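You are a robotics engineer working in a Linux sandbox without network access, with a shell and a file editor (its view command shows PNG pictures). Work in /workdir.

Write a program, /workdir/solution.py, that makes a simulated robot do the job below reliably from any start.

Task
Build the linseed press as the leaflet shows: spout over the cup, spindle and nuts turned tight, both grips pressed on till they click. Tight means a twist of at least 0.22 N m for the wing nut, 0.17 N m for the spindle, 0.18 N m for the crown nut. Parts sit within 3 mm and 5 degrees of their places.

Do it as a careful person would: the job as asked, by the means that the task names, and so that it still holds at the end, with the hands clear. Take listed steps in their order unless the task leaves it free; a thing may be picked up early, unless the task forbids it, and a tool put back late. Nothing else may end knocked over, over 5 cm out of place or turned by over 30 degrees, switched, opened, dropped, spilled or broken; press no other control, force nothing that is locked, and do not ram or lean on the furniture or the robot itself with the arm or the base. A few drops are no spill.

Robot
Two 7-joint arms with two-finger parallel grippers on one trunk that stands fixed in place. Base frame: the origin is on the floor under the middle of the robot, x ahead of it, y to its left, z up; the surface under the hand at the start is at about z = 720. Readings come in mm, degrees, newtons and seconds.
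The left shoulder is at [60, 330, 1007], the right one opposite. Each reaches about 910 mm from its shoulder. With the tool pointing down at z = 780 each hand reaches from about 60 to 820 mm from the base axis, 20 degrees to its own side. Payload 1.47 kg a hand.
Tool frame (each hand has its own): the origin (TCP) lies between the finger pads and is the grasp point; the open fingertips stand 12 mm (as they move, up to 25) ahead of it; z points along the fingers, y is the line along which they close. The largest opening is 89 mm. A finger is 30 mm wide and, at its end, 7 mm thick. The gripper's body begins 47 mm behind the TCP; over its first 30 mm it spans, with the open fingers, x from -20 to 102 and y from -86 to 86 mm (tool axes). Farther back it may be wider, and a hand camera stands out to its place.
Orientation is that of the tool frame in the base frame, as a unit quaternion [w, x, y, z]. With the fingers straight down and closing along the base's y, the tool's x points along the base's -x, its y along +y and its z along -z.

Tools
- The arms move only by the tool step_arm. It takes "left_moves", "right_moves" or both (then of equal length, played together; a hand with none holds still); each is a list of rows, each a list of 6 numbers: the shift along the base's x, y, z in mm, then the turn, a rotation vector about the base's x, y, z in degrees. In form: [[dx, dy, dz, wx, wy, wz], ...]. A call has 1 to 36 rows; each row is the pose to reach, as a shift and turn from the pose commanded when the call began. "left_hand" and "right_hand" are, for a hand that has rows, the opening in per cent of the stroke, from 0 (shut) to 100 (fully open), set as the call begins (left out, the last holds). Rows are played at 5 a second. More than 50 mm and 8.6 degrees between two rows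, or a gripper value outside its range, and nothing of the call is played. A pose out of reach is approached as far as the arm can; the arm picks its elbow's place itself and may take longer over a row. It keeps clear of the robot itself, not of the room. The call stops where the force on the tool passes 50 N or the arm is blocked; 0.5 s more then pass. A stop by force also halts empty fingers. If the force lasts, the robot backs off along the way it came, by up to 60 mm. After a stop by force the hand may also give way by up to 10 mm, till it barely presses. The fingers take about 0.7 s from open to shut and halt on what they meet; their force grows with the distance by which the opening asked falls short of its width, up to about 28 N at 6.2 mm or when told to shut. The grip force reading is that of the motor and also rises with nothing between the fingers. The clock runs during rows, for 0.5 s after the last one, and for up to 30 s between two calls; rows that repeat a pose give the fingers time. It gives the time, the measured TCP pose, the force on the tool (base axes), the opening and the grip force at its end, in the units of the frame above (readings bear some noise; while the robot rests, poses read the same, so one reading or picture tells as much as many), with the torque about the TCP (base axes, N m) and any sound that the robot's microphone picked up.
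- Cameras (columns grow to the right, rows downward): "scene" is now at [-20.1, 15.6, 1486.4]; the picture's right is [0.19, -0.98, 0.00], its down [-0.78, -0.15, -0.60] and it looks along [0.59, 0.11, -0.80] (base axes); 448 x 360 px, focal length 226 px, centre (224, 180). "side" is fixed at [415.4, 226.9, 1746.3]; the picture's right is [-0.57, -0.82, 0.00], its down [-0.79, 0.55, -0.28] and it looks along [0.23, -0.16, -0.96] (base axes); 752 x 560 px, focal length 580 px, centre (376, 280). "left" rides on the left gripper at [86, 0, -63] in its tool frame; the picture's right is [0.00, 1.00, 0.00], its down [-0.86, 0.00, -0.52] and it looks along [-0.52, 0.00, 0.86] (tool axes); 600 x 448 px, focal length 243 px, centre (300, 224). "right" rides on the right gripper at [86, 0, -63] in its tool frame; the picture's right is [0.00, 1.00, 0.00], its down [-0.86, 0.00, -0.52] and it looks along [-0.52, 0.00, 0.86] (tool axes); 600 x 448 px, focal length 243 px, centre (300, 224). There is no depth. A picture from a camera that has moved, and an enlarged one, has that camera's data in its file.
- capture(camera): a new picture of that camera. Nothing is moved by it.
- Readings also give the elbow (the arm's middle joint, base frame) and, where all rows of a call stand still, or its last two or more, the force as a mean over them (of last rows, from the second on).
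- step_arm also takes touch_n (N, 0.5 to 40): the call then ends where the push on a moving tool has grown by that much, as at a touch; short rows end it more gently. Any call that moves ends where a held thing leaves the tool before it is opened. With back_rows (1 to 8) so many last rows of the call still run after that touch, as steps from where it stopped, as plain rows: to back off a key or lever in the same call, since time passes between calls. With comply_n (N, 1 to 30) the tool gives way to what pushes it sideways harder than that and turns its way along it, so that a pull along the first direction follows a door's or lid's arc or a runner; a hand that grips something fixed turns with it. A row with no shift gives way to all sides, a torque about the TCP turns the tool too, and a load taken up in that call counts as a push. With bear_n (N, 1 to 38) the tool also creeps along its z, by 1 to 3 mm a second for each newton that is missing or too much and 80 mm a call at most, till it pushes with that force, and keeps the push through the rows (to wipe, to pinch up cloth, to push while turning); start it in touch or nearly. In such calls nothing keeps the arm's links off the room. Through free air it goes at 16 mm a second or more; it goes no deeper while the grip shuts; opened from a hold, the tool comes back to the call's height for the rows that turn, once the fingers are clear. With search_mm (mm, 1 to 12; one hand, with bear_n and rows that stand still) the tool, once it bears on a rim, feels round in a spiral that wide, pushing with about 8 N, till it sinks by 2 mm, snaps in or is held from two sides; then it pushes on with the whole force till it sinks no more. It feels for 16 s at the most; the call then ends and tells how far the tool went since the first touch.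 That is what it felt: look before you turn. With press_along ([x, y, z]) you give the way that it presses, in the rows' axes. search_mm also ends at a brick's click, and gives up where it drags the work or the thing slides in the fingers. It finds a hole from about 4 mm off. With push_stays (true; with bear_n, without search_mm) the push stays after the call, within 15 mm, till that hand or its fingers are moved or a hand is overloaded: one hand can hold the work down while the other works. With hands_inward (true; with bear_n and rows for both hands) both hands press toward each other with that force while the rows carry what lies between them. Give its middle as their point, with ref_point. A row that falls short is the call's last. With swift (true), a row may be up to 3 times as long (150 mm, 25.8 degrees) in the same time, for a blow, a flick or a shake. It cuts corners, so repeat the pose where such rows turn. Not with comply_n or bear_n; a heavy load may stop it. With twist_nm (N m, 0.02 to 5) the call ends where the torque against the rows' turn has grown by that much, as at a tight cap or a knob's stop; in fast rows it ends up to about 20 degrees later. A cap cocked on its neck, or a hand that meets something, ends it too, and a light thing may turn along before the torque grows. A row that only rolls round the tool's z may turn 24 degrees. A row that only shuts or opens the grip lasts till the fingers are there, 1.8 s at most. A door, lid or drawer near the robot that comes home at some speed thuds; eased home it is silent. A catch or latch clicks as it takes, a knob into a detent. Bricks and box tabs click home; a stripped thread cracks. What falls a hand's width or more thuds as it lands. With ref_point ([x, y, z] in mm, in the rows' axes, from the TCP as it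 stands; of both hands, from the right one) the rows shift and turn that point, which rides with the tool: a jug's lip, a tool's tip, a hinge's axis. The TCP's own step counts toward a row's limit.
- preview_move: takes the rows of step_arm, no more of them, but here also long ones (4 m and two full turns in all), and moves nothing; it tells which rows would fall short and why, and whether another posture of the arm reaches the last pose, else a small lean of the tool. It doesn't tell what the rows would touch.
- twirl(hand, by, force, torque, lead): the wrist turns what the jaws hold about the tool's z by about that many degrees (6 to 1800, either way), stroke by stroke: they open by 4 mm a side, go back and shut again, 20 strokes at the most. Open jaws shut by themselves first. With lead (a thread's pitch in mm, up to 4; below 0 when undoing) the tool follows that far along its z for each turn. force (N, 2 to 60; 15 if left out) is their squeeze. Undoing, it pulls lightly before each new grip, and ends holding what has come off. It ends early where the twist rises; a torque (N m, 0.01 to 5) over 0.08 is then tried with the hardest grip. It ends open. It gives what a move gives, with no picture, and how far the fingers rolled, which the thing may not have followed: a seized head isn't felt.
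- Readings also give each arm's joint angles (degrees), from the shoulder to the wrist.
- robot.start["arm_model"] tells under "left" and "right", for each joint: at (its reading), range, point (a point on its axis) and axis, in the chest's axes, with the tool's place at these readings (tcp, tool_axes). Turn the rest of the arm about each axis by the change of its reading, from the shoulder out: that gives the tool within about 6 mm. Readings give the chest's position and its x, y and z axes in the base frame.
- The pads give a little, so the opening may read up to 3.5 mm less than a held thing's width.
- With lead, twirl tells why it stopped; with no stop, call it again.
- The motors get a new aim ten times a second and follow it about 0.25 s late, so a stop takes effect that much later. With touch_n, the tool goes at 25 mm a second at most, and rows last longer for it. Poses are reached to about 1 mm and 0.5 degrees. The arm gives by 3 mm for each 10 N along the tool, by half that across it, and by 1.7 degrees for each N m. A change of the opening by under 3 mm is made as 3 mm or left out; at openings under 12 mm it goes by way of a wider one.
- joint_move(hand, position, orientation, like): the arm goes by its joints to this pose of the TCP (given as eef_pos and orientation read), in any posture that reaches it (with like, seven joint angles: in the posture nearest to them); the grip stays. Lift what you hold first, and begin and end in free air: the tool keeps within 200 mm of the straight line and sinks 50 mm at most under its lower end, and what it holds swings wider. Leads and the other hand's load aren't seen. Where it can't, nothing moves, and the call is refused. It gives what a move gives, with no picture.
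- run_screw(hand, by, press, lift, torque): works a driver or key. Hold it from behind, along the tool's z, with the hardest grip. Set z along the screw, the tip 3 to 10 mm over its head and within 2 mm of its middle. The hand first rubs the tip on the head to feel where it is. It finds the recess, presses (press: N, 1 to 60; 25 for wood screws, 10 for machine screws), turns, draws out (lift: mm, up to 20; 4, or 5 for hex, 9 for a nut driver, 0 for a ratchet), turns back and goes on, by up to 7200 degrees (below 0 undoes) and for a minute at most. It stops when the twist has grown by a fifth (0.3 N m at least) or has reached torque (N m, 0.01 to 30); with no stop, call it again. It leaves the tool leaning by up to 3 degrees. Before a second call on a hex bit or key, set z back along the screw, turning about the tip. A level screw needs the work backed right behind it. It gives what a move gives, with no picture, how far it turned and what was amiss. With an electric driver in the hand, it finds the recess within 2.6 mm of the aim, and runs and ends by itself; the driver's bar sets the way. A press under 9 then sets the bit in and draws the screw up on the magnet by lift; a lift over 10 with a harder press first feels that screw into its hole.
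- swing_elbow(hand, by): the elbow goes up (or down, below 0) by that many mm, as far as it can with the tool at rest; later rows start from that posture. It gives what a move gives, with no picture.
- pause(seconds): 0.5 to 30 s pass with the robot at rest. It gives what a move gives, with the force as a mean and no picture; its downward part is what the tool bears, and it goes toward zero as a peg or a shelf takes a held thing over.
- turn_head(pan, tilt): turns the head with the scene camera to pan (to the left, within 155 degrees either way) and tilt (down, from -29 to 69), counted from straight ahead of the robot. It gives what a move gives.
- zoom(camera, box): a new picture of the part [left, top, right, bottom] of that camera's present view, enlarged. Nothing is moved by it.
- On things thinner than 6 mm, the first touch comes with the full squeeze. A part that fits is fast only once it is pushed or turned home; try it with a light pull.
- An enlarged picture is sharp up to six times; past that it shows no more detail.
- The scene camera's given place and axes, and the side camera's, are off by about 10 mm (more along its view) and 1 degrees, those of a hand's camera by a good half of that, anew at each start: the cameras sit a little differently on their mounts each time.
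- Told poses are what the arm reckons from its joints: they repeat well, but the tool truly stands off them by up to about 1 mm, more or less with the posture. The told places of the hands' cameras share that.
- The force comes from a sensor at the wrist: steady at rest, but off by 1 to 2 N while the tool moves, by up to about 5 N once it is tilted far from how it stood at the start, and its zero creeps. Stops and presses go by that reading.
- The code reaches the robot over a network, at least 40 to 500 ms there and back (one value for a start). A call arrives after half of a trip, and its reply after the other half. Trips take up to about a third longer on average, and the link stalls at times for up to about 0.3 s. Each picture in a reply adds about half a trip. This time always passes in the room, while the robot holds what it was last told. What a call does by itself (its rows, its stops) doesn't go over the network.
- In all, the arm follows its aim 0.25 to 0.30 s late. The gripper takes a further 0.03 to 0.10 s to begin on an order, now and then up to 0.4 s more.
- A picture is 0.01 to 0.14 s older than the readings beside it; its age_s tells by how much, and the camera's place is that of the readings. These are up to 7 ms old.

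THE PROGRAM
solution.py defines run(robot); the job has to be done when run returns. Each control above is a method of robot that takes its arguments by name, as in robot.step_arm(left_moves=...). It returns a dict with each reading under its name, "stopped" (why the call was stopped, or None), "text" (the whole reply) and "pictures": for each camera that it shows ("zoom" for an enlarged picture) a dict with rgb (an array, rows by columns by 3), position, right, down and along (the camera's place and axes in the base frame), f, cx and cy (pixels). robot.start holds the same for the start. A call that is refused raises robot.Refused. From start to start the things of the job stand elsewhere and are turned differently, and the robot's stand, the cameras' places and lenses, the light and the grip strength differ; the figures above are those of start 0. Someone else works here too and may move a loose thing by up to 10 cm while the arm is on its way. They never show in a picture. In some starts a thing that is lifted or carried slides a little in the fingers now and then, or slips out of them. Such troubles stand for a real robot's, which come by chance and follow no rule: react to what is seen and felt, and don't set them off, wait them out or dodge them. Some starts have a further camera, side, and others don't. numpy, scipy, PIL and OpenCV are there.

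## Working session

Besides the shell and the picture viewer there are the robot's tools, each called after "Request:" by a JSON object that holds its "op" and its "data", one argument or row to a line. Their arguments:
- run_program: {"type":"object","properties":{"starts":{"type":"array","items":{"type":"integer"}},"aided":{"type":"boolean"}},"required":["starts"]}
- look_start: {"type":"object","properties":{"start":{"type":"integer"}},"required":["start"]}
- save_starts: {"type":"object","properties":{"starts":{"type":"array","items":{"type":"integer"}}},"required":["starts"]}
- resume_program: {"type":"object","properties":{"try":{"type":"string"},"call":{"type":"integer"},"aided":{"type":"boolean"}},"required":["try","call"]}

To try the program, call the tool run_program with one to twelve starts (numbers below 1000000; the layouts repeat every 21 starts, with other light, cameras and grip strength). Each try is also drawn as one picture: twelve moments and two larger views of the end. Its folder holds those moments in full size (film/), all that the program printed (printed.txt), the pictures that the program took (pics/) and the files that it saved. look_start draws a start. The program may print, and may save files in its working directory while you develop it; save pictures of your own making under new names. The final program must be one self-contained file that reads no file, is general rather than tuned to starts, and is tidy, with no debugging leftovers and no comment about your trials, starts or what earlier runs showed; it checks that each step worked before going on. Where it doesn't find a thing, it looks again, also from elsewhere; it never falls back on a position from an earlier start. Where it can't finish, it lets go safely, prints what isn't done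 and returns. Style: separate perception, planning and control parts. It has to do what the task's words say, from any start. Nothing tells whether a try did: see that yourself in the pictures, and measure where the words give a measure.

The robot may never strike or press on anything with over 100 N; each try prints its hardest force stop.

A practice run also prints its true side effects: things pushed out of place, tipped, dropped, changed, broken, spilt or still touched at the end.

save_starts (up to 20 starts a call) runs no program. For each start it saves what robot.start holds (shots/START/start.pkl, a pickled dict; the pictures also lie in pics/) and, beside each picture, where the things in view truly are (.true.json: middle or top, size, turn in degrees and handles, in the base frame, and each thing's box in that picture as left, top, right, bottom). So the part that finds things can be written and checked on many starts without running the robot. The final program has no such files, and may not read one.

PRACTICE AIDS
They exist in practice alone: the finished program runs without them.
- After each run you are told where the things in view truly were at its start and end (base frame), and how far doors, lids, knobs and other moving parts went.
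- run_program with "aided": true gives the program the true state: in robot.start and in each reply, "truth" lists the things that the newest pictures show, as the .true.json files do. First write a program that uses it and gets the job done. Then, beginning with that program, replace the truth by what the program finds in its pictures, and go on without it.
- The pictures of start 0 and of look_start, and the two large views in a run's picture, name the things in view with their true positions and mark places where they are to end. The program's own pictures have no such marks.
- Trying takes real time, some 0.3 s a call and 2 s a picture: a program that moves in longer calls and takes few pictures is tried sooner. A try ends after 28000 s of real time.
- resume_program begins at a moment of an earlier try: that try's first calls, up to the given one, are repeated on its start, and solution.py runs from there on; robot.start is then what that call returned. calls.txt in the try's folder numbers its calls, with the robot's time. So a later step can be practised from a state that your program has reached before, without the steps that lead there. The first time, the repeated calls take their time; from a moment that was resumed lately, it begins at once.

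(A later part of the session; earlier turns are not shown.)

```bash
cd /workdir; cat src/c_edges.py src/d_detect.py
```

```text
# =============================================================================
# Perception: fitting shapes to the edges in pictures
# =============================================================================

class View:
    """A picture with the place of its camera and the things known to stand in the way."""

    def __init__(self, picture, camera, blockers=()):
        self.rgb = picture["rgb"]
        self.camera = camera
        self.focal = float(picture["f"])
        self.centre = np.array([picture["cx"], picture["cy"]], float) - 0.5
        self.size = np.array(self.rgb.shape[1::-1])
        self.blockers = list(blockers)
        self.tone = cv2.GaussianBlur(np.sqrt(self.rgb.astype(np.float32) + 6), (0, 0), 0.8)
        slope = np.linalg.norm(self.tone[::3, 2::3] - self.tone[::3, :-2:3], axis=2) / 2
        self.noise = max(float(np.quantile(slope, 0.35)), 0.012)
        self.oriented = {}

    def around(self, points, margin):
        """The piece of this view that shows the points, with a margin in pixels."""
        pixels = self.project(points)
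        low = np.clip(pixels.min(0) - margin, 0, self.size - 16).astype(int)
        high = np.clip(pixels.max(0) + margin, low + 16, self.size).astype(int)
        piece = copy.copy(self)
        piece.rgb, piece.tone = (np.array(image[low[1]:high[1], low[0]:high[0]]) for image in (self.rgb, self.tone))
        piece.centre, piece.size, piece.oriented = self.centre - low, high - low, {}
        return piece

    @property
    def eye(self):
        return self.camera[:3, 3]

    def project(self, points, camera=None):
        camera = self.camera if camera is None else camera
        local = (np.asarray(points, float) - camera[:3, 3]) @ camera[:3, :3]
        return self.centre + self.focal * local[..., :2] / np.maximum(local[..., 2:], 1e-3)

    def shows(self, points, margin=4):
        pixels = self.project(points)
        ahead = (points - self.eye) @ self.camera[:3, 2] > 10
        return ahead & np.all((pixels > margin) & (pixels < self.size - 1 - margin), axis=-1)

    def hidden(self, points):
        hidden = np.zeros(len(points), bool)
        for shape, pose in self.blockers:
            back = inverse(pose)
            hidden[~hidden] = shape.hides(apply(back, points[~hidden]), apply(back, self.eye))
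        return hidden

    def pixel_size(self, point):
        return max((point - self.eye) @ self.camera[:3, 2], 10.0) / self.focal

    def on_level(self, pixel, z):
        """Where the ray through a pixel meets a level plane."""
        ray = self.camera[:3, :3] @ np.append((np.asarray(pixel) - self.centre) / self.focal, 1)
        return self.eye + ray * (z - self.eye[2]) / ray[2]

    def sample(self, pixels, image=None):
        grid = np.ascontiguousarray(pixels.reshape(len(pixels), -1, 2), np.float32)
        values = cv2.remap(self.tone if image is None else image, grid, None, cv2.INTER_LINEAR,
                           borderMode=cv2.BORDER_REPLICATE)
        return values.reshape(*pixels.shape[:-1], -1)

    def edge_maps(self, shrink):
        """For eight directions, how clearly an edge with that normal runs near each pixel."""
        if shrink not in self.oriented:
            tone = cv2.resize(self.tone, None, fx=1 / shrink, fy=1 / shrink, interpolation=cv2.INTER_AREA)
            gx, gy = (cv2.Sobel(tone, cv2.CV_32F, *order) / 8 for order in ((1, 0), (0, 1)))
            xx, xy, yy = (gx * gx).sum(2), (gx * gy).sum(2), (gy * gy).sum(2)
            strength = np.sqrt(xx + yy)
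            around = cv2.blur(strength, (9, 9))
            clear = strength ** 2 / (strength ** 2 + around ** 2 + (2.5 * self.noise) ** 2)
            direction = np.arctan2(2 * xy, xx - yy)
            maps = [clear * np.maximum(np.cos(direction - k * np.pi / 4), 0) ** 3 for k in range(8)]
            self.oriented[shrink] = [cv2.GaussianBlur(cv2.dilate(m.astype(np.float32), np.ones((2, 2))), (0, 0), 0.7)
                                     for m in maps]
        return self.oriented[shrink]


class Outline:
    """The edge points of a shape that a view should show, and the edges really found near them."""

    def __init__(self, view, shape, pose, spacing=5.0):
        self.view = view
        eye = apply(inverse(pose), view.eye)
        step = max(spacing * view.pixel_size(apply(pose, shape.middle)), 0.4)
        points, tangents = shape.edges(eye, step)
        keep = view.shows(apply(pose, points))
        keep[keep] = ~shape.hides(points[keep], eye)
        keep[keep] = ~view.hidden(apply(pose, points[keep]))
        self.points, self.tangents = points[keep], tangents[keep]
        self.lay(pose)

    def __len__(self):
        return len(self.points)

    def lay(self, pose):
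        self.pixels = self.view.project(apply(pose, self.points))
        self.along = unit(self.view.project(apply(pose, self.points + 0.1 * self.tangents)) - self.pixels)
        self.normals = self.along[:, ::-1] * (1, -1)

    def search(self, reach):
        """Finds, along each normal, the sub-pixel offsets of edges and how clear they are."""
        across = np.arange(-reach - 2, reach + 3.0)
        grid = (self.pixels[:, None, None] + across[None, :, None, None] * self.normals[:, None, None]
                + np.arange(-3, 4, 1.5)[None, None, :, None] * self.along[:, None, None])
        profile = self.view.sample(grid).mean(2)
        slope = np.linalg.norm(profile[:, 2:] - profile[:, :-2], axis=2) / 2
        before, middle, after = slope[:, :-2], slope[:, 1:-1], slope[:, 2:]
        peak = (middle >= before) & (middle > after)
        self.offsets = across[2:-2] + 0.5 * (before - after) / np.minimum(before - 2 * middle + after, -1e-6) * peak
        floor = 2.2 * self.view.noise + 0.15 * slope.max(1, keepdims=True)
        self.clarity = peak * middle ** 4 / (middle ** 4 + floor ** 4)

    def pull(self, at, spread):
        """For model edges at these offsets: the way to the edges that match them, and their weight."""
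        gap = self.offsets - at[:, None]
        weight = self.clarity * np.exp(-0.5 * (gap / spread) ** 2)
        total = weight.sum(1)
        return (weight * gap).sum(1) / np.maximum(total, 1e-9), total / (total + 0.15)

    def agreement(self):
        """For each edge point, how well an edge of the picture lies right on it."""
        self.search(3)
        return (self.clarity * np.exp(-0.5 * (self.offsets / 1.2) ** 2)).max(1)

    def votes(self, reach, shrink):
        """The mean edge response for each shift of the whole outline by up to reach shrunk pixels."""
        maps = self.view.edge_maps(shrink)
        rows, columns = maps[0].shape
        total = np.zeros((2 * reach + 1, 2 * reach + 1), np.float32)
        kinds = np.round(np.arctan2(self.normals[:, 1], self.normals[:, 0]) * 8 / np.pi).astype(int) % 8
        weights = (np.bincount(kinds)[kinds] + 3.0) ** -0.5
        corners = np.round((self.pixels + 0.5) / shrink).astype(int) - reach
        for (u, v), kind, weight in zip(corners, kinds, weights / weights.sum()):
            u0, v0, u1, v1 = max(u, 0), max(v, 0), min(u + len(total), columns), min(v + len(total), rows)
            if u1 > u0 and v1 > v0:
                total[v0 - v:v1 - v, u0 - u:u1 - u] += weight * maps[kind][v0:v1, u0:u1]
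        return total


def adjust(scene, slack, spreads=(4.0, 2.5, 1.5, 1.0)):
    """Finds the parameters that lay the model's edges on those of the pictures.

    scene(parameters) lists (view, camera, shape, pose); slack tells how far each parameter may
    be off zero. Returns the parameters, the share of edges that agree and the number of points.
    """
    slack = np.asarray(slack, float)
    values = np.zeros(len(slack))
    outlines = []
    for index, spread in enumerate(spreads):
        items = scene(values)
        if index in (0, 2):
            outlines = [Outline(view, shape, view.camera @ inverse(camera) @ pose)
                        for view, camera, shape, pose in items]
        used = [k for k, outline in enumerate(outlines) if len(outline)]
        if not used:
            return values, 0.0, 0
        nudged = [scene(values + 0.01 * step) for step in np.eye(len(values))]
        slopes = []
        for k in used:
            outline, (view, camera, _, pose) = outlines[k], items[k]
            outline.lay(view.camera @ inverse(camera) @ pose)
            outline.search(int(2.5 * spread) + 2)
            pixels = np.array([view.project(apply(other[k][3], outline.points), other[k][1]) for other in nudged])
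            slopes.append(((pixels - outline.pixels) * outline.normals).sum(2).T / 0.01)
        slope = np.vstack(slopes)
        change = np.zeros(len(values))
        for _ in range(6):
            gap, weight = map(np.concatenate, zip(*(outlines[k].pull(s @ change, spread)
                                                    for k, s in zip(used, slopes))))
            weight = weight / spread ** 2
            matrix = slope.T @ (weight[:, None] * slope) + np.diag(slack ** -2)
            change += np.linalg.solve(matrix, slope.T @ (weight * gap) - (values + change) / slack ** 2)
        values = values + change
    agreement = []
    for outline, (view, camera, _, pose) in zip(outlines, scene(values)):
        if len(outline):
            outline.lay(view.camera @ inverse(camera) @ pose)
            agreement.append(outline.agreement())
    agreement = np.concatenate(agreement)
    return values, float(agreement.mean()), len(agreement)


class Fit:
    """A pose found for a shape, with the share of its edges that the pictures confirm."""

    def __init__(self, pose, score=0.0, points=0):
        self.pose, self.score, self.points = pose, score, points


def refine(views, shape, pose, slack, axes=None, spreads=(4.0, 2.5, 1.5, 1.0)):
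    """Fits a pose that is nearly right. slack: three shifts and three turns along the given axes."""
    axes = np.eye(3) if axes is None else axes[:3, :3]
    slack = np.asarray(slack, float)
    free = slack > 0
    pivot = apply(pose, shape.middle)

    def placed(values):
        step = np.zeros(6)
        step[free] = values
        return moved(turned_about(pose, pivot, axes @ step[3:]), axes @ step[:3])

    def scene(values):
        at = placed(values)
        return [(view, view.camera, shape, at) for view in views]

    values, score, points = adjust(scene, slack[free], spreads)
    return Fit(placed(values), score, points)


def sweep(view, shape, poses, reach, plane=(X, Y), keep=3):
    """Slides each pose by up to reach in a plane and returns the best few places, best first."""
    found = []
    for pose in poses:
        middle = apply(pose, shape.middle)
        size = view.pixel_size(middle)
        shrink = int(np.clip(round(0.5 / size), 1, 4))
        outline = Outline(view, shape, pose, spacing=4.0 * shrink)
        if len(outline) < 12:
            continue
        middle = apply(pose, outline.points.mean(0))
        slope = np.column_stack([view.project(middle + way) - view.project(middle) for way in plane])
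        span = int(min(reach * np.abs(slope).sum(1).max() / shrink, 110)) + 1
        votes = outline.votes(span, shrink)
        rows, columns = np.nonzero(votes >= cv2.dilate(votes, np.ones((5, 5))))
        steps = np.linalg.solve(slope, np.array([columns - span, rows - span], float) * shrink).T
        scores = votes[rows, columns] * (np.linalg.norm(steps, axis=1) <= reach)
        found += [Fit(moved(pose, steps[k] @ np.array(plane)), float(scores[k]), len(outline))
                  for k in np.argsort(-scores)[:keep] if scores[k] > 0]
    return sorted(found, key=lambda fit: -fit.score)[:keep]


def locate(views, shape, poses, reach, slack, axes=None, keep=3):
    """Searches about the given poses and returns the best fit."""
    plane = (X, Y) if axes is None else (axes[:3, 0], axes[:3, 1])
    fits = [refine(views, shape, rough.pose, slack, axes) for rough in sweep(views[0], shape, poses, reach, plane, keep)]
    return max(fits, key=lambda fit: fit.score, default=Fit(poses[0]))


# =============================================================================
# Perception: finding parts on the table
# =============================================================================

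COLOURS = ("table", "steel", "green", "brass", "wood", "other", "glare", "unseen")
LIKENESS = {("steel", "glare"): 1, ("brass", "glare"): 0.9, ("brass", "steel"): 0.25, ("brass", "wood"): 0.4,
            ("green", "steel"): 0.2, ("wood", "brass"): 0.4}
PLAN_CELL = 2.0  # mm, the grain of the views from straight above in which parts are sought


def silhouette(view, shape, pose, grow=1.5):
    """The pixels that a shape covers, grown by some mm."""
    mask = np.zeros(view.size[::-1], np.uint8)
    points = apply(pose, shape.surface)
    points = points[view.shows(points, margin=0)]
    if len(points):
        columns, rows = np.round(view.project(points)).astype(int).T
        mask[rows, columns] = 1
        size = 2 * int(min(np.ceil(grow / view.pixel_size(points.mean(0))), 25)) + 1
        mask = cv2.dilate(mask, cv2.getStructuringElement(cv2.MORPH_ELLIPSE, (size, size)))
    return mask > 0


def stitched(tiles):
    """One picture from rows of equally enlarged pictures that adjoin, with their exposure evened out."""
    def gain(a, b):
        return np.median((a + 1.0) / (b + 1.0), axis=0)

    def joined(pieces, axis):
        for k in range(1, len(pieces)):
            pieces[k] = pieces[k] * gain(pieces[k - 1].take(-1, axis), pieces[k].take(0, axis)).astype(np.float32)
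        return np.concatenate(pieces, axis)

    rgb = joined([joined([tile["rgb"].astype(np.float32) for tile in row], 1) for row in tiles], 0)
    return dict(tiles[0][0], rgb=np.clip(rgb, 0, 255).astype(np.uint8))


def colours(view):
    """Labels each pixel by its hue against that of the blue table, which shadows leave alone."""
    smooth = cv2.GaussianBlur(view.rgb.astype(np.float32), (0, 0), 1.3) + 4
    red, blue = np.log(smooth[..., 0] / smooth[..., 1]), np.log(smooth[..., 2] / smooth[..., 1])
    bluish = (blue - red > 0.15) & (blue > 0.02) & (smooth[..., 1] > 45)
    table = (np.median(red[bluish]), np.median(blue[bluish])) if bluish.mean() > 0.12 else (-0.18, 0.14)
    red, blue = red - table[0], blue - table[1]
    labels = np.select(
        [red > 0.85,
         (red + blue < -0.14) & (red < 0.11),
         (blue < -0.34) & (blue < -0.12 - 1.45 * red),
         red > 0.31,
         (red - blue > 0.13) & (smooth[..., 0] > 235),
         red - blue > 0.13],
        [COLOURS.index(name) for name in ("other", "green", "brass", "wood", "glare", "steel")], 0).astype(np.uint8)
    for shape, pose in view.blockers:
        labels[silhouette(view, shape, pose)] = COLOURS.index("unseen")
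    return labels


def from_above(view, labels, z, low, high, cell=PLAN_CELL):
    """The labels as they would lie on a level plane, indexed by x and y from the low corner."""
    camera = np.array([[view.focal, 0, view.centre[0]], [0, view.focal, view.centre[1]], [0, 0, 1]]) @ view.camera[:3, :3].T
    mapping = camera @ np.column_stack([cell * Y, cell * X, np.array([low[0], low[1], z]) - view.eye])
    rows, columns = (np.subtract(high, low) / cell).astype(int)
    return cv2.warpPerspective(labels, mapping, (columns, rows), flags=cv2.WARP_INVERSE_MAP | cv2.INTER_NEAREST,
                               borderValue=COLOURS.index("unseen"))


@functools.cache
def stencil(kind, rest, angle):
    """A part seen from above: weights that add up to 1 on it, the same round it, and its mean height."""
    points = apply(kind.resting(0, 0, angle, rest), kind.shape.surface)
    half = int(np.abs(points[:, :2]).max() / PLAN_CELL) + 7
    tops = np.zeros((2 * half + 1, 2 * half + 1), np.float32)
    np.maximum.at(tops, tuple(np.round(points[:, :2] / PLAN_CELL).astype(int).T + half), points[:, 2])
    body = (tops > 0).astype(np.uint8)
    away = cv2.distanceTransform(1 - body, cv2.DIST_L2, 3) * PLAN_CELL
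    around = (away > 3) & (away < 11)
    return *((mask / mask.sum()).astype(np.float32) for mask in (body, around)), float(points[:, 2].mean())


def proposals(view, labels, kind, rests, low, high):
    """Poses at which a patch of the part's colour, with bare table round it, has about its size and form."""
    found = []
    for rest in rests:
        angles = kind.headings(rest, 10 if np.ptp(kind.shape.corners, axis=0).max() > 70 else 20)
        plan = from_above(view, labels, stencil(kind, rest, angles[0])[2], low, high)
        own = np.array([LIKENESS.get((kind.colour, name), kind.colour == name) for name in COLOURS], np.float32)[plan]
        crowd = 0.5 * own + np.array([name not in ("table", "unseen") for name in COLOURS], np.float32)[plan]
        answers = np.array([cv2.filter2D(own, -1, body, borderType=cv2.BORDER_CONSTANT) - cv2.filter2D(crowd, -1, around)
                            for body, around, _ in (stencil(kind, rest, angle) for angle in angles)])
        best = answers.max(0)
        for i, j in zip(*np.nonzero((best >= cv2.dilate(best, np.ones((13, 13)))) & (best > 0.18))):
            x, y = low[0] + PLAN_CELL * i, low[1] + PLAN_CELL * j
            likely = [k for k in np.argsort(-answers[:, i, j])[:6] if answers[k, i, j] > best[i, j] - 0.15]
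            found.append((float(best[i, j]), [kind.resting(x, y, angles[k], rest) for k in likely]))
    return sorted(found, key=lambda entry: -entry[0])


def on_table_slack(kind, pose, height=1.5):
    """The ways in which a resting part can be off its guessed pose."""
    turning = kind.period or 10 < lean(pose) < 170
    return 4, 4, height, 0, 0, 8 * bool(turning)


class Thing:
    """A part or fixture, and where it was last seen."""

    def __init__(self, kind, pose, score=1.0):
        self.kind, self.pose, self.score = kind, pose, score

    @property
    def middle(self):
        return apply(self.pose, self.kind.shape.middle)

    @property
    def points(self):
        return apply(self.pose, self.kind.shape.surface)

    def overlaps(self, other):
        """Whether the two would share much of their ground."""
        if norm((self.middle - other.middle)[:2]) > self.kind.shape.radius + other.kind.shape.radius:
            return False
        mine, theirs = (np.unique((thing.points[::3, :2] // 4) @ (4096, 1)) for thing in (self, other))
        return len(np.intersect1d(mine, theirs)) > 0.3 * min(len(mine), len(theirs))


def sight(view, labels, kinds, low, high, tumbled=False):
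    """What could be parts of these kinds in one view, within the given corners of the table."""
    seen = np.array([view.on_level(corner, TABLE) for corner in itertools.product(*zip((0, 0), view.size))])
    if np.all((seen - view.eye) @ view.camera[:3, 2] > 0):
        low, high = np.maximum(low, seen.min(0)[:2]), np.minimum(high, seen.max(0)[:2])
    if np.any(np.subtract(high, low) < 30):
        return []
    labels = labels.copy()
    things = []
    for kind in kinds:
        rests = kind.rests if tumbled else kind.rests[:kind.usual]
        certain, tries = [], (2 + kind.count) * (1 + tumbled)
        for match, poses in proposals(view, labels, kind, rests, low, high):
            if not tries or len(certain) == kind.count:
                break
            if any(Thing(kind, poses[0]).overlaps(other) for other in certain):
                continue
            tries -= 1
            piece = view.around(np.vstack([apply(pose, kind.shape.corners) for pose in poses]), 30)
            fit = locate([piece], kind.shape, poses, 15, on_table_slack(kind, poses[0]), keep=2)
            whole = view.shows(apply(fit.pose, kind.shape.surface[::50])).mean()
            things.append(Thing(kind, fit.pose, float((fit.score + 0.5 * match) / 1.5 * min(1, 0.4 + 0.7 * whole))))
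            if things[-1].score > 0.7:
                labels[silhouette(view, kind.shape, fit.pose, 2.5)] = COLOURS.index("unseen")
                certain.append(things[-1])
    return things


def choose(candidates, wanted, taken=()):
    """The likeliest candidates that leave each other room, as many of each kind as are wanted.

    A candidate counts for more where several views agree on it.
    """
    def support(thing):
        scores = sorted((other.score for other in candidates if other.kind is thing.kind
                         and norm(other.middle - thing.middle) < 5 and other is not thing), reverse=True)
        return thing.score + 0.15 * min(sum(scores[:1]), thing.score)

    chosen = []
    for thing in sorted(candidates, key=support, reverse=True):
        if (thing.score > 0.4 and sum(other.kind is thing.kind for other in chosen) < wanted.get(thing.kind, 0)
                and not any(thing.overlaps(other) for other in (*taken, *chosen))):
            chosen.append(thing)
    return chosen
```

```bash
cd /workdir; cat src/e_eyes.py src/f_planning.py src/g_grasps.py
```

```text
# =============================================================================
# Perception: the hand cameras, and the map of what stands on the table
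# =============================================================================

MAP_LOW, MAP_HIGH = np.array([120.0, -840.0]), np.array([1200.0, 840.0])
FINE, COARSE = 1.5, 6.0  # mm, the cells of the height maps
TALLEST = 330.0  # mm over the table, taken for what no picture shows the top of


class Eye:
    """The camera on one hand."""

    def __init__(self, robot, arm):
        self.robot, self.arm = robot, arm
        self.mount = CAMERA_MOUNT
        self.lens = View(robot.start["pictures"][arm.side], CAMERA_MOUNT)

    def enlarged(self, box):
        return self.robot.zoom(camera=self.arm.side, box=[int(v) for v in box])["pictures"]["zoom"]

    def box_round(self, points):
        """The box in the whole picture that shows these points of the tool frame best."""
        pixels = np.clip(self.lens.project(points, self.mount), 0, self.lens.size)
        size = self.lens.size * np.clip((np.ptp(pixels, axis=0) / self.lens.size).max(), 1 / 6, 1)
        low = np.clip((pixels.min(0) + pixels.max(0) - size) / 2, 0, self.lens.size - size)
        return [*low, *(low + size)]

    def view(self, picture, blockers):
        tool = self.arm.pose
        return View(picture, tool @ self.mount, [(finger_shape(self.arm.width), tool), *blockers])

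    def whole(self, blockers=()):
        return self.view(self.robot.capture(camera=self.arm.side)["pictures"][self.arm.side], blockers)

    def wide(self, blockers=()):
        """A sharp view of the part of the picture that lies ahead of the fingers."""
        tiles = [[self.enlarged((u, v, u + 200, v + 149)) for u in (100, 300)] for v in (10, 159)]
        return self.view(stitched(tiles), blockers)

    def close_up(self, points, margin, blockers=()):
        """An enlarged view of some points and of all within the margin round them."""
        local = apply(inverse(self.arm.pose), points)
        around = np.vstack([local + margin * way for axis in self.mount[:3, :2].T for way in (axis, -axis)])
        return self.view(self.enlarged(self.box_round(around)), blockers)

    def calibrate(self):
        """Finds how the camera sits on the hand from pictures of the fingers. Tells how well they fit."""
        slack = (4, 4, 4, 1, 1, 1)
        self.mount = CAMERA_MOUNT
        self.arm.open_to(11)
        shots = [(View(self.enlarged((170, 215, 430, 409)), CAMERA_MOUNT), finger_shape(self.arm.width))]
        depths = [frame(depth * CAMERA_MOUNT[:3, 2]) for depth in range(-9, 10, 3)]
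        rough = locate([shots[0][0]], shots[0][1], depths, 18, slack, CAMERA_MOUNT, keep=4).pose
        self.mount = inverse(rough) @ CAMERA_MOUNT
        for width, sides in ((11, (0,)), (49, (-1, 1)), (STROKE, (-1, 1))):
            self.arm.open_to(width)
            for side in sides:
                ends = itertools.product((-22, 22), side * width / 2 + np.array([-22, 22]), fingertip(width) + np.array([-34, 8]))
                shots.append((View(self.enlarged(self.box_round(list(ends))), CAMERA_MOUNT), finger_shape(self.arm.width)))

        def hand(values):
            return moved(turned_about(rough, np.zeros(3), values[3:]), values[:3])

        values, score, _ = adjust(lambda values: [(view, CAMERA_MOUNT, shape, hand(values)) for view, shape in shots],
                                  slack, (10, 7, 5, 3, 2, 1.5, 1))
        self.mount = inverse(hand(values)) @ CAMERA_MOUNT
        return score


def unknown_heights(views, things):
    """A coarse height map of whatever hides the table in all views and is none of the things."""
    free = []
    for view in views:
        labels = colours(view)
        count, patches, facts, _ = cv2.connectedComponentsWithStats((labels == COLOURS.index("table")).astype(np.uint8))
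        seen = (patches > 0) & (facts[patches, cv2.CC_STAT_AREA] > 0.004 * labels.size)
        for thing in things:
            seen |= silhouette(view, thing.kind.shape, thing.pose, 4)
        free.append(seen.astype(np.uint8))

    def carved(height):
        return np.any([from_above(view, seen, TABLE + height, MAP_LOW + COARSE / 2, MAP_HIGH + COARSE / 2, COARSE) == 1
                       for view, seen in zip(views, free)], axis=0)

    ground = carved(0)
    beyond_front_edge = np.maximum.accumulate(ground, axis=0) | (np.arange(len(ground)) * COARSE + MAP_LOW[0] > 330)[:, None]
    solid = cv2.morphologyEx((~ground & beyond_front_edge).astype(np.uint8), cv2.MORPH_OPEN, np.ones((2, 2))) > 0
    heights = np.full(solid.shape, TABLE, np.float32)
    for height in np.arange(10, TALLEST + 1, 10):
        heights[solid] = TABLE + height
        solid &= ~carved(height)
    return heights


class Terrain:
    """How high things stand over each spot of the table."""

    def __init__(self, unknown, clouds):
        ratio = round(COARSE / FINE)
        self.fine = np.repeat(np.repeat(unknown, ratio, 0), ratio, 1)
        for points in clouds:
            np.maximum.at(self.fine, self.cells(points, FINE), points[:, 2].astype(np.float32))
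        self.coarse = self.fine.reshape(len(unknown), ratio, -1, ratio).max(axis=(1, 3))
        self.padded = {}

    @staticmethod
    def cells(points, cell):
        last = np.round((MAP_HIGH - MAP_LOW) / cell).astype(int) - 1
        return tuple(np.clip(((points[..., k] - MAP_LOW[k]) / cell).astype(int), 0, last[k]) for k in (0, 1))

    def room(self, points, margin):
        """How far each point could sink before a ball of that radius round it meets something."""
        cell, heights = (FINE, self.fine) if margin < 9 else (COARSE, self.coarse)
        if margin not in self.padded:
            discs = [(2 * round(margin * across / cell) + 1, margin * up) for across, up in ((1, 0.5), (0.8, 0.85), (0.45, 1))]
            self.padded[margin] = np.max([cv2.dilate(heights, cv2.getStructuringElement(cv2.MORPH_ELLIPSE, (size, size))) + up
                                          for size, up in discs], axis=0)
        return points[..., 2] - self.padded[margin][self.cells(points, cell)]

    def clear(self, poses, points, margin):
        """For each pose, whether all these points of its frame keep the margin."""
        poses = np.asarray(poses, np.float32)
        answers = [self.room(points @ some[:, :3, :3].transpose(0, 2, 1) + some[:, None, :3, 3], margin).min(1) > 0
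                   for some in np.split(poses, range(400, len(poses), 400))]
        return np.concatenate(answers)


# =============================================================================
# Planning: postures of the arms and free ways for them
# =============================================================================

DOWN = turn(y=180)
FINGER_MARGINS = (0.9, 4.0)  # mm: the least that will do, and what is comfortable
BODY_MARGINS = (4.0, 8.0)
TRAVEL_MARGIN = 22.0
LINK_RADIUS = 56.0


class Chain:
    """The joints of one arm."""

    FREE = [0, 1, 3, 4, 5]  # the upper arm's roll stays at zero, which keeps the elbow up
    ROLL_LIMIT = 166.0
    STRAIGHT = 28.0  # the elbow's angle when the arm is all but stretched

    def __init__(self, start, side):
        model = start["arm_model"][side]
        chest = frame(start["chest position"], np.array(start["chest axes"]).T)
        self.zero, self.limits = np.array(model["at"]), np.array(model["range"])
        self.points = apply(chest, model["point"])
        self.axes = unit(np.array(model["axis"]) @ chest[:3, :3].T)
        self.tool = chest @ frame(model["tcp"], np.array(model["tool_axes"]).T)
        self.shoulder = self.points[0]
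        self.roll_sense = float(np.sign(self.axes[6] @ self.tool[:3, 2]))
        self.longest = norm(self.points[3] - self.points[1]) + norm(self.points[5] - self.points[3])
        self.twists = np.zeros((7, 4, 4))
        for twist, point, axis in zip(self.twists, self.points, self.axes):
            twist[:3, :3] = np.cross(np.eye(3), axis)
            twist[:3, 3] = np.cross(point, axis)

    def forward(self, angles):
        """The tool poses for rows of joint angles, and a point and the axis of each joint."""
        turns = np.radians(angles - self.zero)[..., None, None]
        steps = np.eye(4) + np.sin(turns) * self.twists + (1 - np.cos(turns)) * (self.twists @ self.twists)
        for k in range(1, 7):
            steps[:, k] = steps[:, k - 1] @ steps[:, k]
        points, axes = (np.einsum("njab,jb->nja", steps[..., :3, :3], v) for v in (self.points, self.axes))
        return steps[:, 6] @ self.tool, points + steps[..., :3, 3], axes

    def solve(self, poses):
        """Joint angles for each pose, and a cost that is infinite where it is out of reach."""
        poses = np.asarray(poses)
        aims, which = np.unique(np.round(np.column_stack([poses[:, :3, 3], 200 * poses[:, :3, 2]])), axis=0, return_inverse=True)
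        outward = aims[:, :3] - self.shoulder
        angles = np.tile([0.0, 0, 0, 90, 0, 80, 0], (len(aims), 1))
        angles[:, 0] = np.degrees(np.arctan2(outward[:, 1], outward[:, 0])) * self.axes[0, 2]
        error, busy = np.zeros((len(aims), 6)), np.arange(len(aims))
        for _ in range(30):
            tools, points, axes = self.forward(angles[busy])
            error[busy] = aims[busy] - np.column_stack([tools[:, :3, 3], 200 * tools[:, :3, 2]])
            slope = np.concatenate([np.cross(axes, tools[:, None, :3, 3] - points),
                                    np.cross(axes, 200 * tools[:, None, :3, 2])], axis=2)[:, self.FREE]
            step = np.degrees(np.linalg.solve(slope @ slope.transpose(0, 2, 1) + 30 * np.eye(5), slope @ error[busy, :, None]))[..., 0]
            largest = np.abs(step).max(1)
            angles[np.ix_(busy, self.FREE)] += step / np.maximum(largest / 18, 1)[:, None]
            angles[:, 3] = np.maximum(angles[:, 3], self.STRAIGHT)
            busy = busy[largest > 0.1]
            if not len(busy):
                break
        tools, points, axes = (values[which] for values in self.forward(angles))
        angles, missed = angles[which], np.linalg.norm(error, axis=1)[which]
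        sine = np.einsum("na,na->n", np.cross(tools[:, :3, 0], poses[:, :3, 0]), axes[:, 6])
        angles[:, 6] = np.degrees(np.arctan2(sine, np.einsum("na,na->n", tools[:, :3, 0], poses[:, :3, 0])))
        spare = self.longest - np.linalg.norm(points[:, 5] - self.shoulder, axis=1)
        cost = (0.012 * np.abs(angles[:, 6]) + 0.02 * np.abs(angles[:, 4])
                + 0.15 * np.maximum(25 - spare, 0) + 0.15 * np.maximum(15 - np.abs(angles[:, 5]), 0))
        within = np.all((angles > self.limits[:, 0] + 6) & (angles < self.limits[:, 1] - 6), axis=1)
        across = -poses[:, 1, 3] * np.sign(self.shoulder[1])
        good = within & (missed < 2) & (spare > 6) & (np.abs(angles[:, 6]) < self.ROLL_LIMIT) & (across < 260)
        return angles, np.where(good, cost, np.inf)

    def links_clear(self, angles, terrain, margin=0.0):
        """For each posture, whether the forearm and the wrist stay off everything."""
        points = self.forward(angles)[1]
        spine = np.concatenate([np.linspace(points[:, 3], points[:, 5], 8, axis=1), points[:, 6:]], axis=1)
        return terrain.room(spine, LINK_RADIUS + margin).min(1) > 0


def cloud(solids, spacing):
    return thinned(np.vstack([solid.surface(spacing / 2) for solid in solids]), spacing).astype(np.float32)


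HAND_BODY = cloud([
    Prism([(-24, -47), (-37, -95), (-37, -160), (37, -160), (37, -95), (24, -47)], -50, 50, turn(x=90)),
    block((-58, -35), (-20, 20), (-120, -80)),
    Prism([(75, -58), (103, -58), (103, -90), (35, -130), (35, -110), (75, -85)], -13, 13, turn(x=90)),
    Lathe([(0, -260), (40, -260), (40, -160), (0, -160)]),
], 8)
FINGER_CLOUD = cloud([solid.placed(turn(x=90)) for solid in FINGER.solids[:3]], 3)


@functools.cache
def hand_clouds(*openings):
    """Points on the fingers at these openings, and on all the rest of the hand, in the tool frame."""
    fingers, knuckles = [], []
    for opening in openings:
        inner, tip = opening / 2, fingertip(opening)
        outer = min(inner + 52, 87)
        fingers.append(FINGER_CLOUD + np.float32([0, inner, tip]))
        knuckles.append(cloud([
            block((-14, 14), (inner + 3, inner + 20), (tip - 62, tip - 38)),
            Prism([(inner + 7, tip - 40), (inner + 33, tip - 54), (outer, tip - 60 - 0.15 * opening), (outer, tip - 92),
                   (45, -115), (inner, tip - 60)], -8, 8, turn(z=90) @ turn(x=90))], 7))
    fingers, knuckles = (np.vstack([*half, *[points * np.float32([1, -1, 1]) for points in half]]) for half in (fingers, knuckles))
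    return fingers, np.vstack([thinned(knuckles, 7), HAND_BODY])


def hand_clear(poses, openings, terrain, level=0):
    """For each tool pose, whether the hand is off everything, barely (level 0) or comfortably (level 1)."""
    fingers, body = hand_clouds(*(round(opening) for opening in openings))
    clear = terrain.clear(poses, body, BODY_MARGINS[level])
    clear[clear] = terrain.clear(poses[clear], fingers, FINGER_MARGINS[level])
    return clear


def find_route(chain, start, goal, terrain, opening, load):
    """Two poses, over the start and over the goal, between which the joints can swing freely.

    load holds points on what the hand carries, in the tool frame. Gives the poses and their joint angles, or None.
    """
    points = thinned(np.vstack([*hand_clouds(round(opening)), load]), 12).astype(np.float32)

    def roomy(poses, angles):
        return terrain.clear(poses, points, TRAVEL_MARGIN) & chain.links_clear(angles, terrain, TRAVEL_MARGIN / 2)

    def over(end, level):
        inward = -heading(bearing(end[:3, 3] - chain.shoulder))
        poses = np.array([moved(end, max(level - end[2, 3], 0) * Z + back * inward) for back in (0, 25, 50, 80, 120, 170, 230)])
        angles, costs = chain.solve(poses)
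        if abs(chain.solve([end])[0][0, 6]) > chain.ROLL_LIMIT and end is start:
            costs[0] = 0
        for k in np.flatnonzero(np.isfinite(costs) & roomy(poses, angles)):
            way = np.array([between(end, poses[k], share) for share in np.linspace(0.1, 1, 10)])
            if k == 0 or terrain.clear(way, points, BODY_MARGINS[0]).all():
                return poses[k], angles[k]
        return None

    for level in np.arange(min(start[2, 3], goal[2, 3]), TABLE + 460, 30):
        ends = over(start, level), over(goal, level)
        if all(ends):
            angles = np.linspace(ends[0][1], ends[1][1], int(np.abs(ends[1][1] - ends[0][1]).max() / 1.5) + 10)
            if roomy(chain.forward(angles)[0], angles).all():
                return ends
    return None


# =============================================================================
# Planning: grasps that suit a part both where it lies and where it is to go
# =============================================================================

TILTS = (0, 10, 20, 30, 45, 60, 75, 90, 105, 120, 135, 150, 165, 180)  # of the fingers against the part's axis
PICK_GAPS = (8.0, 3.5)  # mm between each finger and the part on the way in
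RELEASE_GAPS = (6.0, 3.0)
LEAN_COST = 0.07  # per degree that the tool leans


class Grasp:
    """A tool pose in a part's frame."""

    def __init__(self, pose, width, cost):
        self.pose, self.width, self.cost = pose, width, cost

    def opening(self, gap):
        return min(self.width + 2 * gap, STROKE)


def fits_in_hand(points, width):
    """Whether a part with these points in the tool frame touches the pads only."""
    x, y, z = np.abs(points[:, 0]), np.abs(points[:, 1]), points[:, 2]
    on_fingers = (x < 18) & (z < fingertip(width) + 1) & (y > width / 2 + 0.3)
    on_palm = (x < 105) & (y < 55) & (z < -42)
    return not np.any(on_fingers | on_palm)


@functools.cache
def grasps(kind, hold, tilt):
    """The ways to close the pads on a hold with the fingers tilted that far from pointing down its axis."""
    flip = turn(y=180 * (tilt > 90))
    tilt = min(tilt, 180 - tilt)
    tip, (bottom, top) = fingertip(hold.width), sorted(flip[2, 2] * np.array(hold.span))
    line = np.column_stack([np.zeros((40, 2)), np.linspace(bottom, top, 40)])
    points = thinned(kind.shape.surface, 2.5)
    found = []
    for signed in {tilt, -tilt}:
        axes = turn(y=signed) @ DOWN
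        ends = apply(axes, [(x, 0, z) for x in (-11.6, 11.6) for z in (tip - 4.2, tip - 36)])
        ahead = -np.sign(signed) or 1
        for lowest, beyond in itertools.product(np.arange(bottom - 7, top - 2.9, 2), (9, 12, 15.8, 22) if tilt else (15.8,)):
            pose = moved(axes, (ahead * (beyond - 4.2 - (ahead * ends[:, 0]).max()), 0, lowest + 4.2 - ends[:, 2].min()))
            x, _, z = apply(inverse(pose), line).T
            on_pad = (np.abs(x) < PAD_HALF - 1.5) & (z < tip - PAD_SETBACK) & (z > tip - PAD_LENGTH)
            length = on_pad.mean() * (top - bottom)
            if length < min(3.5, 0.5 * (top - bottom)):
                continue
            depth = tip - z[on_pad].min()
            cost = (hold.cost + 4 * (1 - min(length / min(top - bottom, 18), 1)) + 0.08 * abs(x[on_pad].mean())
                    + 0.5 * max(min(12, top - bottom + 3) - depth, 0) + 0.02 * depth)
            for angle in hold.turns if kind.period else (0,):
                grasp = Grasp(shift(hold.x) @ turn(z=angle) @ flip @ pose, hold.width, cost)
                if fits_in_hand(apply(inverse(grasp.pose), points), hold.width):
                    found.append(grasp)
    return found


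def alike(period, pose):
    """All poses in which a part with that period is the same as in this one."""
    return [pose @ turn(z=angle) for angle in range(0, 360, period or 15)]


class Site:
    """One end of a transfer: the poses that the part may have there, and the rise from which the hand comes down.

    steepest limits the lean of the tool; short is how far over its pose the part may be let go.
    """

    def __init__(self, poses, rise, gaps, costs=0.0, steepest=76.0, short=0.0):
        self.poses, self.rise, self.gaps, self.steepest, self.short = np.array(poses), rise, gaps, steepest, short
        self.costs = np.broadcast_to(costs, len(self.poses))

    def rate(self, chain, candidates, terrain, budgets):
        """For each grasp: its least cost here, the part's pose for that, and how far the fingers may open."""
        tools = self.poses[None] @ np.array([grasp.pose for grasp in candidates])[:, None]
        tools[..., 2, 3] += self.short
        leans = np.degrees(np.arccos(np.clip(-tools[..., 2, 2], -1, 1)))
        costs = self.costs + LEAN_COST * leans
        costs[(leans > self.steepest) | (np.abs(tools[..., 2, 1]) > 0.15) | (costs > budgets[:, None])] = np.inf
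        width, narrow, wide = candidates[0].width, candidates[0].opening(self.gaps[-1]), candidates[0].opening(self.gaps[0])

        def add(rating):
            left = costs < budgets[:, None]
            costs[~left] = np.inf
            if left.any():
                costs[left] += rating(tools[left])

        def reach(poses):
            angles, strain = chain.solve(poses)
            return np.where(chain.links_clear(angles, terrain), strain / 2, np.inf)

        def crowding(poses):
            rating = np.where(hand_clear(poses, (width, narrow), terrain), 2.5, np.inf)
            rating[rating == 2.5] -= 1.5 * hand_clear(poses[rating == 2.5], (width, narrow), terrain, 1)
            rating[rating == 1.0] -= hand_clear(poses[rating == 1.0], (width, wide), terrain, 1)
            return rating

        finger = FINGER_CLOUD[::9] + np.float32([0, width / 2, fingertip(width)])
        add(lambda poses: np.where(terrain.clear(poses, finger, FINGER_MARGINS[0]), 0, np.inf))
        add(reach)
        add(lambda poses: reach(shift(z=self.rise) @ poses))
        add(crowding)
        rows, best = np.arange(len(candidates)), costs.argmin(1)
        roomy = np.isfinite(costs[rows, best])
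        roomy[roomy] = hand_clear(tools[rows, best][roomy], (width, wide), terrain)
        return costs[rows, best], self.poses[best], np.where(roomy, wide, narrow)


Transfer = collections.namedtuple("Transfer", "cost side grasp source pick_opening target release_opening")


def plan_transfer(kind, source, target, terrain, chains, budget=60.0, hand_costs=None):
    """The cheapest way for one hand to take the part from one site to the other, or None."""
    best = None
    leans = [np.unique(np.round([lean(pose) for pose in site.poses[::5]])) for site in (source, target)]

    def least_cost(tilt):
        off = [np.abs(tilt - angles).min() for angles in leans]
        return LEAN_COST * sum(off) if off[0] <= source.steepest and off[1] <= target.steepest else np.inf

    for tilt, hold, side in itertools.product(sorted(TILTS, key=least_cost), kind.holds, chains):
        if least_cost(tilt) + hold.cost >= budget:
            continue
        candidates = grasps(kind, hold, tilt)
        costs = np.array([grasp.cost for grasp in candidates]) + (hand_costs or {}).get(side, 0)
        ends = []
        for site in (source, target):
            keep = np.flatnonzero(costs < budget)
            candidates, costs, ends = [candidates[k] for k in keep], costs[keep], [values[keep] for values in ends]
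            if candidates:
                more, *end = site.rate(chains[side], candidates, terrain, budget - costs)
                costs, ends = costs + more, ends + end
        if candidates and costs.min() < budget:
            k = costs.argmin()
            budget = costs[k]
            best = Transfer(budget, side, candidates[k], *(values[k] for values in ends))
    return best


def staging_site(thing, terrain):
    """Bare spots in easy reach of both hands, and poses there that bring the part nearer to standing upright."""
    kind = thing.kind
    bare = cv2.distanceTransform((terrain.coarse < TABLE + 1).astype(np.uint8), cv2.DIST_L2, 5) * COARSE
    spots = np.mgrid[300:640:15, -300:301:15].reshape(2, -1).T.astype(float)
    room = bare[terrain.cells(spots, COARSE)] - kind.shape.radius
    costs = (0.08 * np.maximum(70 - room, 0) + 0.012 * np.linalg.norm((spots - (480, 0)) * (1, 0.7), axis=1)
             + 0.004 * np.linalg.norm(spots - thing.middle[:2], axis=1) + np.where(room < 12, np.inf, 0))
    rests = [(rest, 0.15 * abs(rest)) for rest in kind.staged if abs(rest) < lean(thing.pose) + 20 or len(kind.staged) == 1]
    poses, pose_costs = [], []
    for _ in range(4):
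        best = costs.argmin()
        for rest, extra in rests:
            for angle in range(0, kind.period or 360, 30) if kind.period or rest else (0,):
                variants = alike(kind.period, kind.resting(*spots[best], angle, rest))
                poses += variants
                pose_costs += [costs[best] + extra] * len(variants)
        costs[np.linalg.norm(spots - spots[best], axis=1) < 90] = np.inf
    return Site(poses, 30, RELEASE_GAPS, np.array(pose_costs))
```

```bash
cd /workdir; cat src/h_arms.py src/i_scene.py src/j_steps.py
```

```text
# =============================================================================
# Control: the arms
# =============================================================================

class Trouble(Exception):
    """A step did not go as planned; the job looks again and tries anew."""


class Slipped(Trouble):
    """The part has left the fingers."""


class Link:
    """The robot, with the newest readings that it sent."""

    def __init__(self, robot):
        self.robot, self.readings = robot, robot.start

    def call(self, control, **arguments):
        try:
            self.readings = getattr(self.robot, control)(**arguments)
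        except self.robot.Refused as refusal:
            raise Trouble(f"{control} was refused: {refusal}") from refusal
        return self.readings


class Arm:
    """One arm with its hand and camera."""

    def __init__(self, link, side):
        self.link, self.side = link, side
        self.chain = Chain(link.robot.start, side)
        self.eye = Eye(link.robot, self)
        self.aim = self.pose

    def reading(self, name):
        return np.array(self.link.readings[f"{self.side}_{name}"], float)

    @property
    def pose(self):
        return frame(self.reading("eef_pos"), Rotation.from_quat(np.roll(self.reading("orientation"), -1)).as_matrix())

    @property
    def width(self):
        return float(self.reading("gripper_width"))

    @property
    def force(self):
        return self.reading("contact_force")

    @property
    def twist(self):
        """The torque that holds the tool back from turning clockwise, seen from above."""
        return float(self.reading("moment")[2])

    def act(self, control, aim=None, **arguments):
        """Makes a call that moves this arm towards aim. Tells why it was stopped, or None."""
        stopped = self.link.call(control, **arguments)["stopped"]
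        self.aim = self.pose if stopped or aim is None else aim
        return stopped

    def play(self, rows, opening=None, **options):
        """Plays rows of shifts and turns."""
        rows = np.round(rows, 3)
        options[f"{self.side}_moves"] = rows.tolist()
        if opening is not None:
            options[f"{self.side}_hand"] = float(np.clip(100 * opening / STROKE, 0, 100))
        aim = frame(self.aim[:3, 3] + rows[-1, :3], rotation(rows[-1, 3:]) @ self.aim[:3, :3])
        return self.act("step_arm", None if "bear_n" in options else aim, **options)

    def move(self, goal, stride=35.0, settle=0, **options):
        """Goes straight to a pose, by at most stride in each row, and rests there for `settle` rows."""
        while True:
            way = np.append(goal[:3, 3] - self.aim[:3, 3], rotation_vector(goal @ inverse(self.aim)))
            count = int(max(norm(way[:3]) / stride, norm(way[3:]) / 7.5)) + 1
            shares = np.minimum(np.arange(1, count + settle + 1) / count, 1)
            stopped = self.play(np.outer(shares, way)[:36], **options)
            if stopped or count <= 36:
                return stopped

    def rise(self, height, stride=25.0, **options):
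        return self.move(moved(self.aim, height * Z), stride, **options)

    @property
    def roll_left(self):
        """How far the wrist can still turn clockwise, seen from above, with some to spare."""
        return 140 - self.chain.roll_sense * float(self.reading("joint angles")[6])

    def roll(self, angle, sink=0.0, stride=18.0, **options):
        """Turns clockwise, seen from above, about the tool's own axis."""
        count = int(abs(angle) / stride) + 1
        return self.play(np.outer(np.arange(1, count + 1) / count, [0, 0, -sink, *(angle * self.aim[:3, 2])]), **options)

    def open_to(self, opening):
        return self.play(np.zeros((1, 6)), opening)

    def swing(self, goal, angles, splits=2):
        """Goes by the joints, in two halves where the whole way is refused."""
        quaternion = np.roll(Rotation.from_matrix(goal[:3, :3]).as_quat(), 1)
        try:
            return self.act("joint_move", goal, hand=self.side, position=goal[:3, 3].tolist(),
                            orientation=quaternion.tolist(), like=angles.tolist())
        except Trouble:
            if not splits:
                raise
        half = (self.reading("joint angles") + angles) / 2
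        return (self.swing(self.chain.forward(half[None])[0][0], half, splits - 1)
                or self.swing(goal, angles, splits - 1))

    def swing_to(self, goal):
        return self.swing(goal, self.chain.solve([goal])[0][0])


# =============================================================================
# Perception: what is known of the table, kept up to date
# =============================================================================

BENCH_LOW, BENCH_HIGH = np.array([200.0, -620.0]), np.array([1020.0, 620.0])


class Scene:
    """The base with the parts built onto it, the things that lie about, and the unknown rest."""

    def __init__(self):
        self.base = None
        self.built = []
        self.loose = []
        self.unknown = np.full(np.round((MAP_HIGH - MAP_LOW) / COARSE).astype(int), TABLE, np.float32)

    @property
    def things(self):
        return [self.base] * bool(self.base) + self.built + self.loose

    def terrain(self, without=None):
        return Terrain(self.unknown, [thing.points for thing in self.things if thing is not without])

    def blockers(self, *without):
        return [(thing.kind.shape, thing.pose) for thing in self.things if thing not in without]

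    def missing(self):
        """How many things of each kind are not accounted for."""
        counts = {kind: kind.count - sum(thing.kind is kind for thing in self.things) for kind in KINDS}
        return {kind: count for kind, count in counts.items() if count > 0}

    def move_base(self, pose):
        change = pose @ inverse(self.base.pose)
        for thing in (self.base, *self.built):
            thing.pose = change @ thing.pose

    def take_stock(self, views, tumbled=False):
        """Adds the missing things that these views show."""
        wanted = self.missing()
        candidates = []
        for view in views:
            view.blockers += self.blockers()
            candidates += sight(view, colours(view), list(wanted), BENCH_LOW, BENCH_HIGH, tumbled)
        for thing in choose(candidates, wanted, self.things):
            if thing.kind is BASE:
                self.base = thing
            else:
                self.loose.append(thing)
            if thing.kind is RACK:
                self.loose += [Thing(PILLAR, thing.pose @ shift(x, 0, RACK_TOP)) for x in (-RACK_PEG_X, RACK_PEG_X)]

    def confirm(self, views):
        """Forgets the loose things that the views should show where they were, and do not."""
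        for thing in list(self.loose):
            scores = []
            for view in views:
                if view.shows(apply(thing.pose, thing.kind.shape.corners)).all():
                    piece = view.around(thing.points[::20], 25)
                    piece.blockers = view.blockers[:1] + self.blockers(thing)
                    scores.append(refine([piece], thing.kind.shape, thing.pose, (2, 2, 1, 0, 0, 0)).score)
            if scores and max(scores) < 0.42:
                self.loose.remove(thing)

    def look_at(self, eye, thing):
        """A close look for a loose thing about where it was. Tells whether it is there."""
        kind, blockers = thing.kind, self.blockers(thing)
        view = eye.close_up(thing.points[::20], 16, blockers)
        poses = [turned_about(thing.pose, thing.middle, angle * Z) for angle in ((0, -10, 10) if turns_matter(kind, thing.pose) else (0,))]
        fit = locate([view], kind.shape, poses, 12, on_table_slack(kind, thing.pose))
        if kind is SPINDLE or kind is GRIP or kind is PILLAR:
            fit = refine([view], kind.shape, fit.pose, (2, 2, 1.5, 4, 4, 0), fit.pose)
        rest = TABLE - apply(fit.pose, kind.shape.surface)[:, 2].min()
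        if abs(rest) < 4:
            fit.pose = moved(fit.pose, rest * Z)
        there = fit.score * colour_share(view, kind, fit.pose) ** 0.5 > 0.45
        if there:
            thing.pose, thing.score = fit.pose, fit.score
        return there

    def look_at_press(self, eye, blockers):
        """Follows the base, should it have shifted. Tells whether it was seen."""
        view = eye.close_up(self.base.points[::200], 15, self.blockers(self.base) + blockers)
        fit = refine([view], BASE.shape, self.base.pose, (3, 3, 1, 0, 0, 1.5))
        if fit.score < 0.5:
            poses = [self.base.pose @ turn(z=angle) for angle in range(-12, 13, 3)]
            fit = locate([view], BASE.shape, poses, 30, (4, 4, 1, 0, 0, 3))
        if fit.score > 0.42:
            self.move_base(fit.pose)
        return fit.score > 0.42


def turns_matter(kind, pose):
    return bool(kind.period) or 10 < lean(pose) < 170


def colour_share(view, kind, pose):
    """Whether enough of what a part would cover has its colour, from 0 to 1."""
    if kind.colour == "steel":
        return 1.0
    points = apply(pose, kind.shape.surface[::25])
    points = points[view.shows(points) & ~view.hidden(points)]
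    if not len(points):
        return 0.0
    red, green, blue = view.sample(view.project(points), view.rgb)[:, :3].astype(float).T + 4
    own = green > 0.98 * blue if kind.colour == "green" else red > 0.98 * blue
    return min(1.0, 2 * own.mean())


def sight_in_hand(view, kind, tool, in_hand):
    """Fits a held part, which can have slid and turned between the pads. The pose is in the base frame."""
    slack = (2, 0.3, 2, 0.4, 3, 2 * bool(kind.period))
    fit = refine([view], kind.shape, tool @ in_hand, slack, tool)
    if fit.score < 0.62:
        guesses = [tool @ shift(z=depth) @ turn(y=angle) @ in_hand for angle in (0, -6, 6, -13, 13, -22, 22) for depth in (0, 6)]
        fits = [refine([view], kind.shape, rough.pose, (5, 0.3, 5, 0.4, 6, slack[5]), tool)
                for rough in sweep(view, kind.shape, guesses, 12, view.camera[:3, :2].T, keep=5)]
        fit = max([fit] + [other for other in fits if other.score > fit.score + 0.05], key=lambda other: other.score)
    return fit


# =============================================================================
# Planning: the leaflet
# =============================================================================

HOVER = 20.0  # mm between a part and its guide while the hand looks at both
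ROD = Shape(Lathe([(0, 120), (3.9, 120, 0), (3.9, 180), (3, ROD_TOP), (0, ROD_TOP)]))
RODS = Shape(*[solid for x in (-ROD_X, ROD_X) for solid in ROD.placed(shift(x))])

# travel: from where the thread first bears to the seat. enough: the twist that the task asks for.
# aim: the twist to go for. stroke and opening: how the fingers get round the part for a new grip.
Thread = collections.namedtuple("Thread", "pitch travel enough aim stroke opening")


class Step:
    """One part to fit.

    guide is the shape that leads it in; that stands at place in the frame of the part of step `on`,
    or of the base. seat is the part's pose in the guide's frame; the two first meet `entry` over it.
    The hand brings the part down to `short` over its seat; from there it drops, or is screwed or pressed.
    """

    def __init__(self, kind, guide, seat, entry, on=None, place=np.eye(4), short=0.0, thread=None, snaps=False):
        self.kind, self.guide, self.seat, self.entry, self.on, self.place = kind, guide, seat, entry, on, place
        self.short, self.thread, self.snaps = thread.travel if thread else short, thread, snaps
        self.period = 0 if thread else kind.period

    def carrier(self, scene):
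        return scene.base if self.on is None else scene.built[self.on]

    def guide_pose(self, scene):
        return self.carrier(scene).pose @ self.place

    def site(self, scene):
        return Site(alike(self.period, self.guide_pose(scene) @ self.seat), self.entry + HOVER - self.short, RELEASE_GAPS,
                    steepest=61.0, short=self.short)


ROD_PLACES = [shift(x) for x in (-ROD_X, ROD_X)]
STEPS = [
    Step(CUP, BASE.shape, shift(0, SEAT_Y, 13.7), 5),
    Step(PAN, BASE.shape, shift(z=51.7), 6, short=2),
    Step(PLATE, PAN.shape, shift(z=3), 14, on=1, short=3),
    Step(RING, PLATE.shape, shift(), 14, on=2, short=4.5),
    Step(PUCK, RING.shape, shift(z=12), 10, on=3),
    Step(RING, RING.shape, shift(z=17.9), 18, on=3),
    Step(RING, RING.shape, shift(z=17.9), 4, on=5),
    Step(PISTON, RING.shape, shift(z=0.2), 22, on=6),
    *[Step(PILLAR, ROD, shift(z=13.7), ROD_TOP - 13.7, place=place) for place in ROD_PLACES],
    Step(CROSSHEAD, RODS, shift(z=138.7), ROD_TOP - 138.7),
    *[Step(WASHER, ROD, shift(z=156.3), ROD_TOP - 156.3, place=place) for place in ROD_PLACES],
    *[Step(WING_NUT, ROD, shift(z=162.6), ROD_TOP - 162.6, place=place, thread=Thread(1.5, 8, 0.22, 0.5, 180, 50))
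      for place in ROD_PLACES],
    Step(SPINDLE, CROSSHEAD.shape, shift(z=-10.5), 34, on=10, thread=Thread(1.7, 10, 0.17, 0.33, 280, 40)),
    Step(BAR, SPINDLE_WITH_DRIVE, shift(z=67.2), 24.3, on=15),
    Step(CROWN, SPINDLE_WITH_DRIVE, shift(z=79.1), 12.4, on=15, thread=Thread(1.5, 8, 0.18, 0.33, 280, 40)),
    *[Step(GRIP, BAR.shape, shift(x, 0, 11), PIN_TOP - 11, on=16, short=6, snaps=True) for x in (-PIN_X, PIN_X)],
]
```

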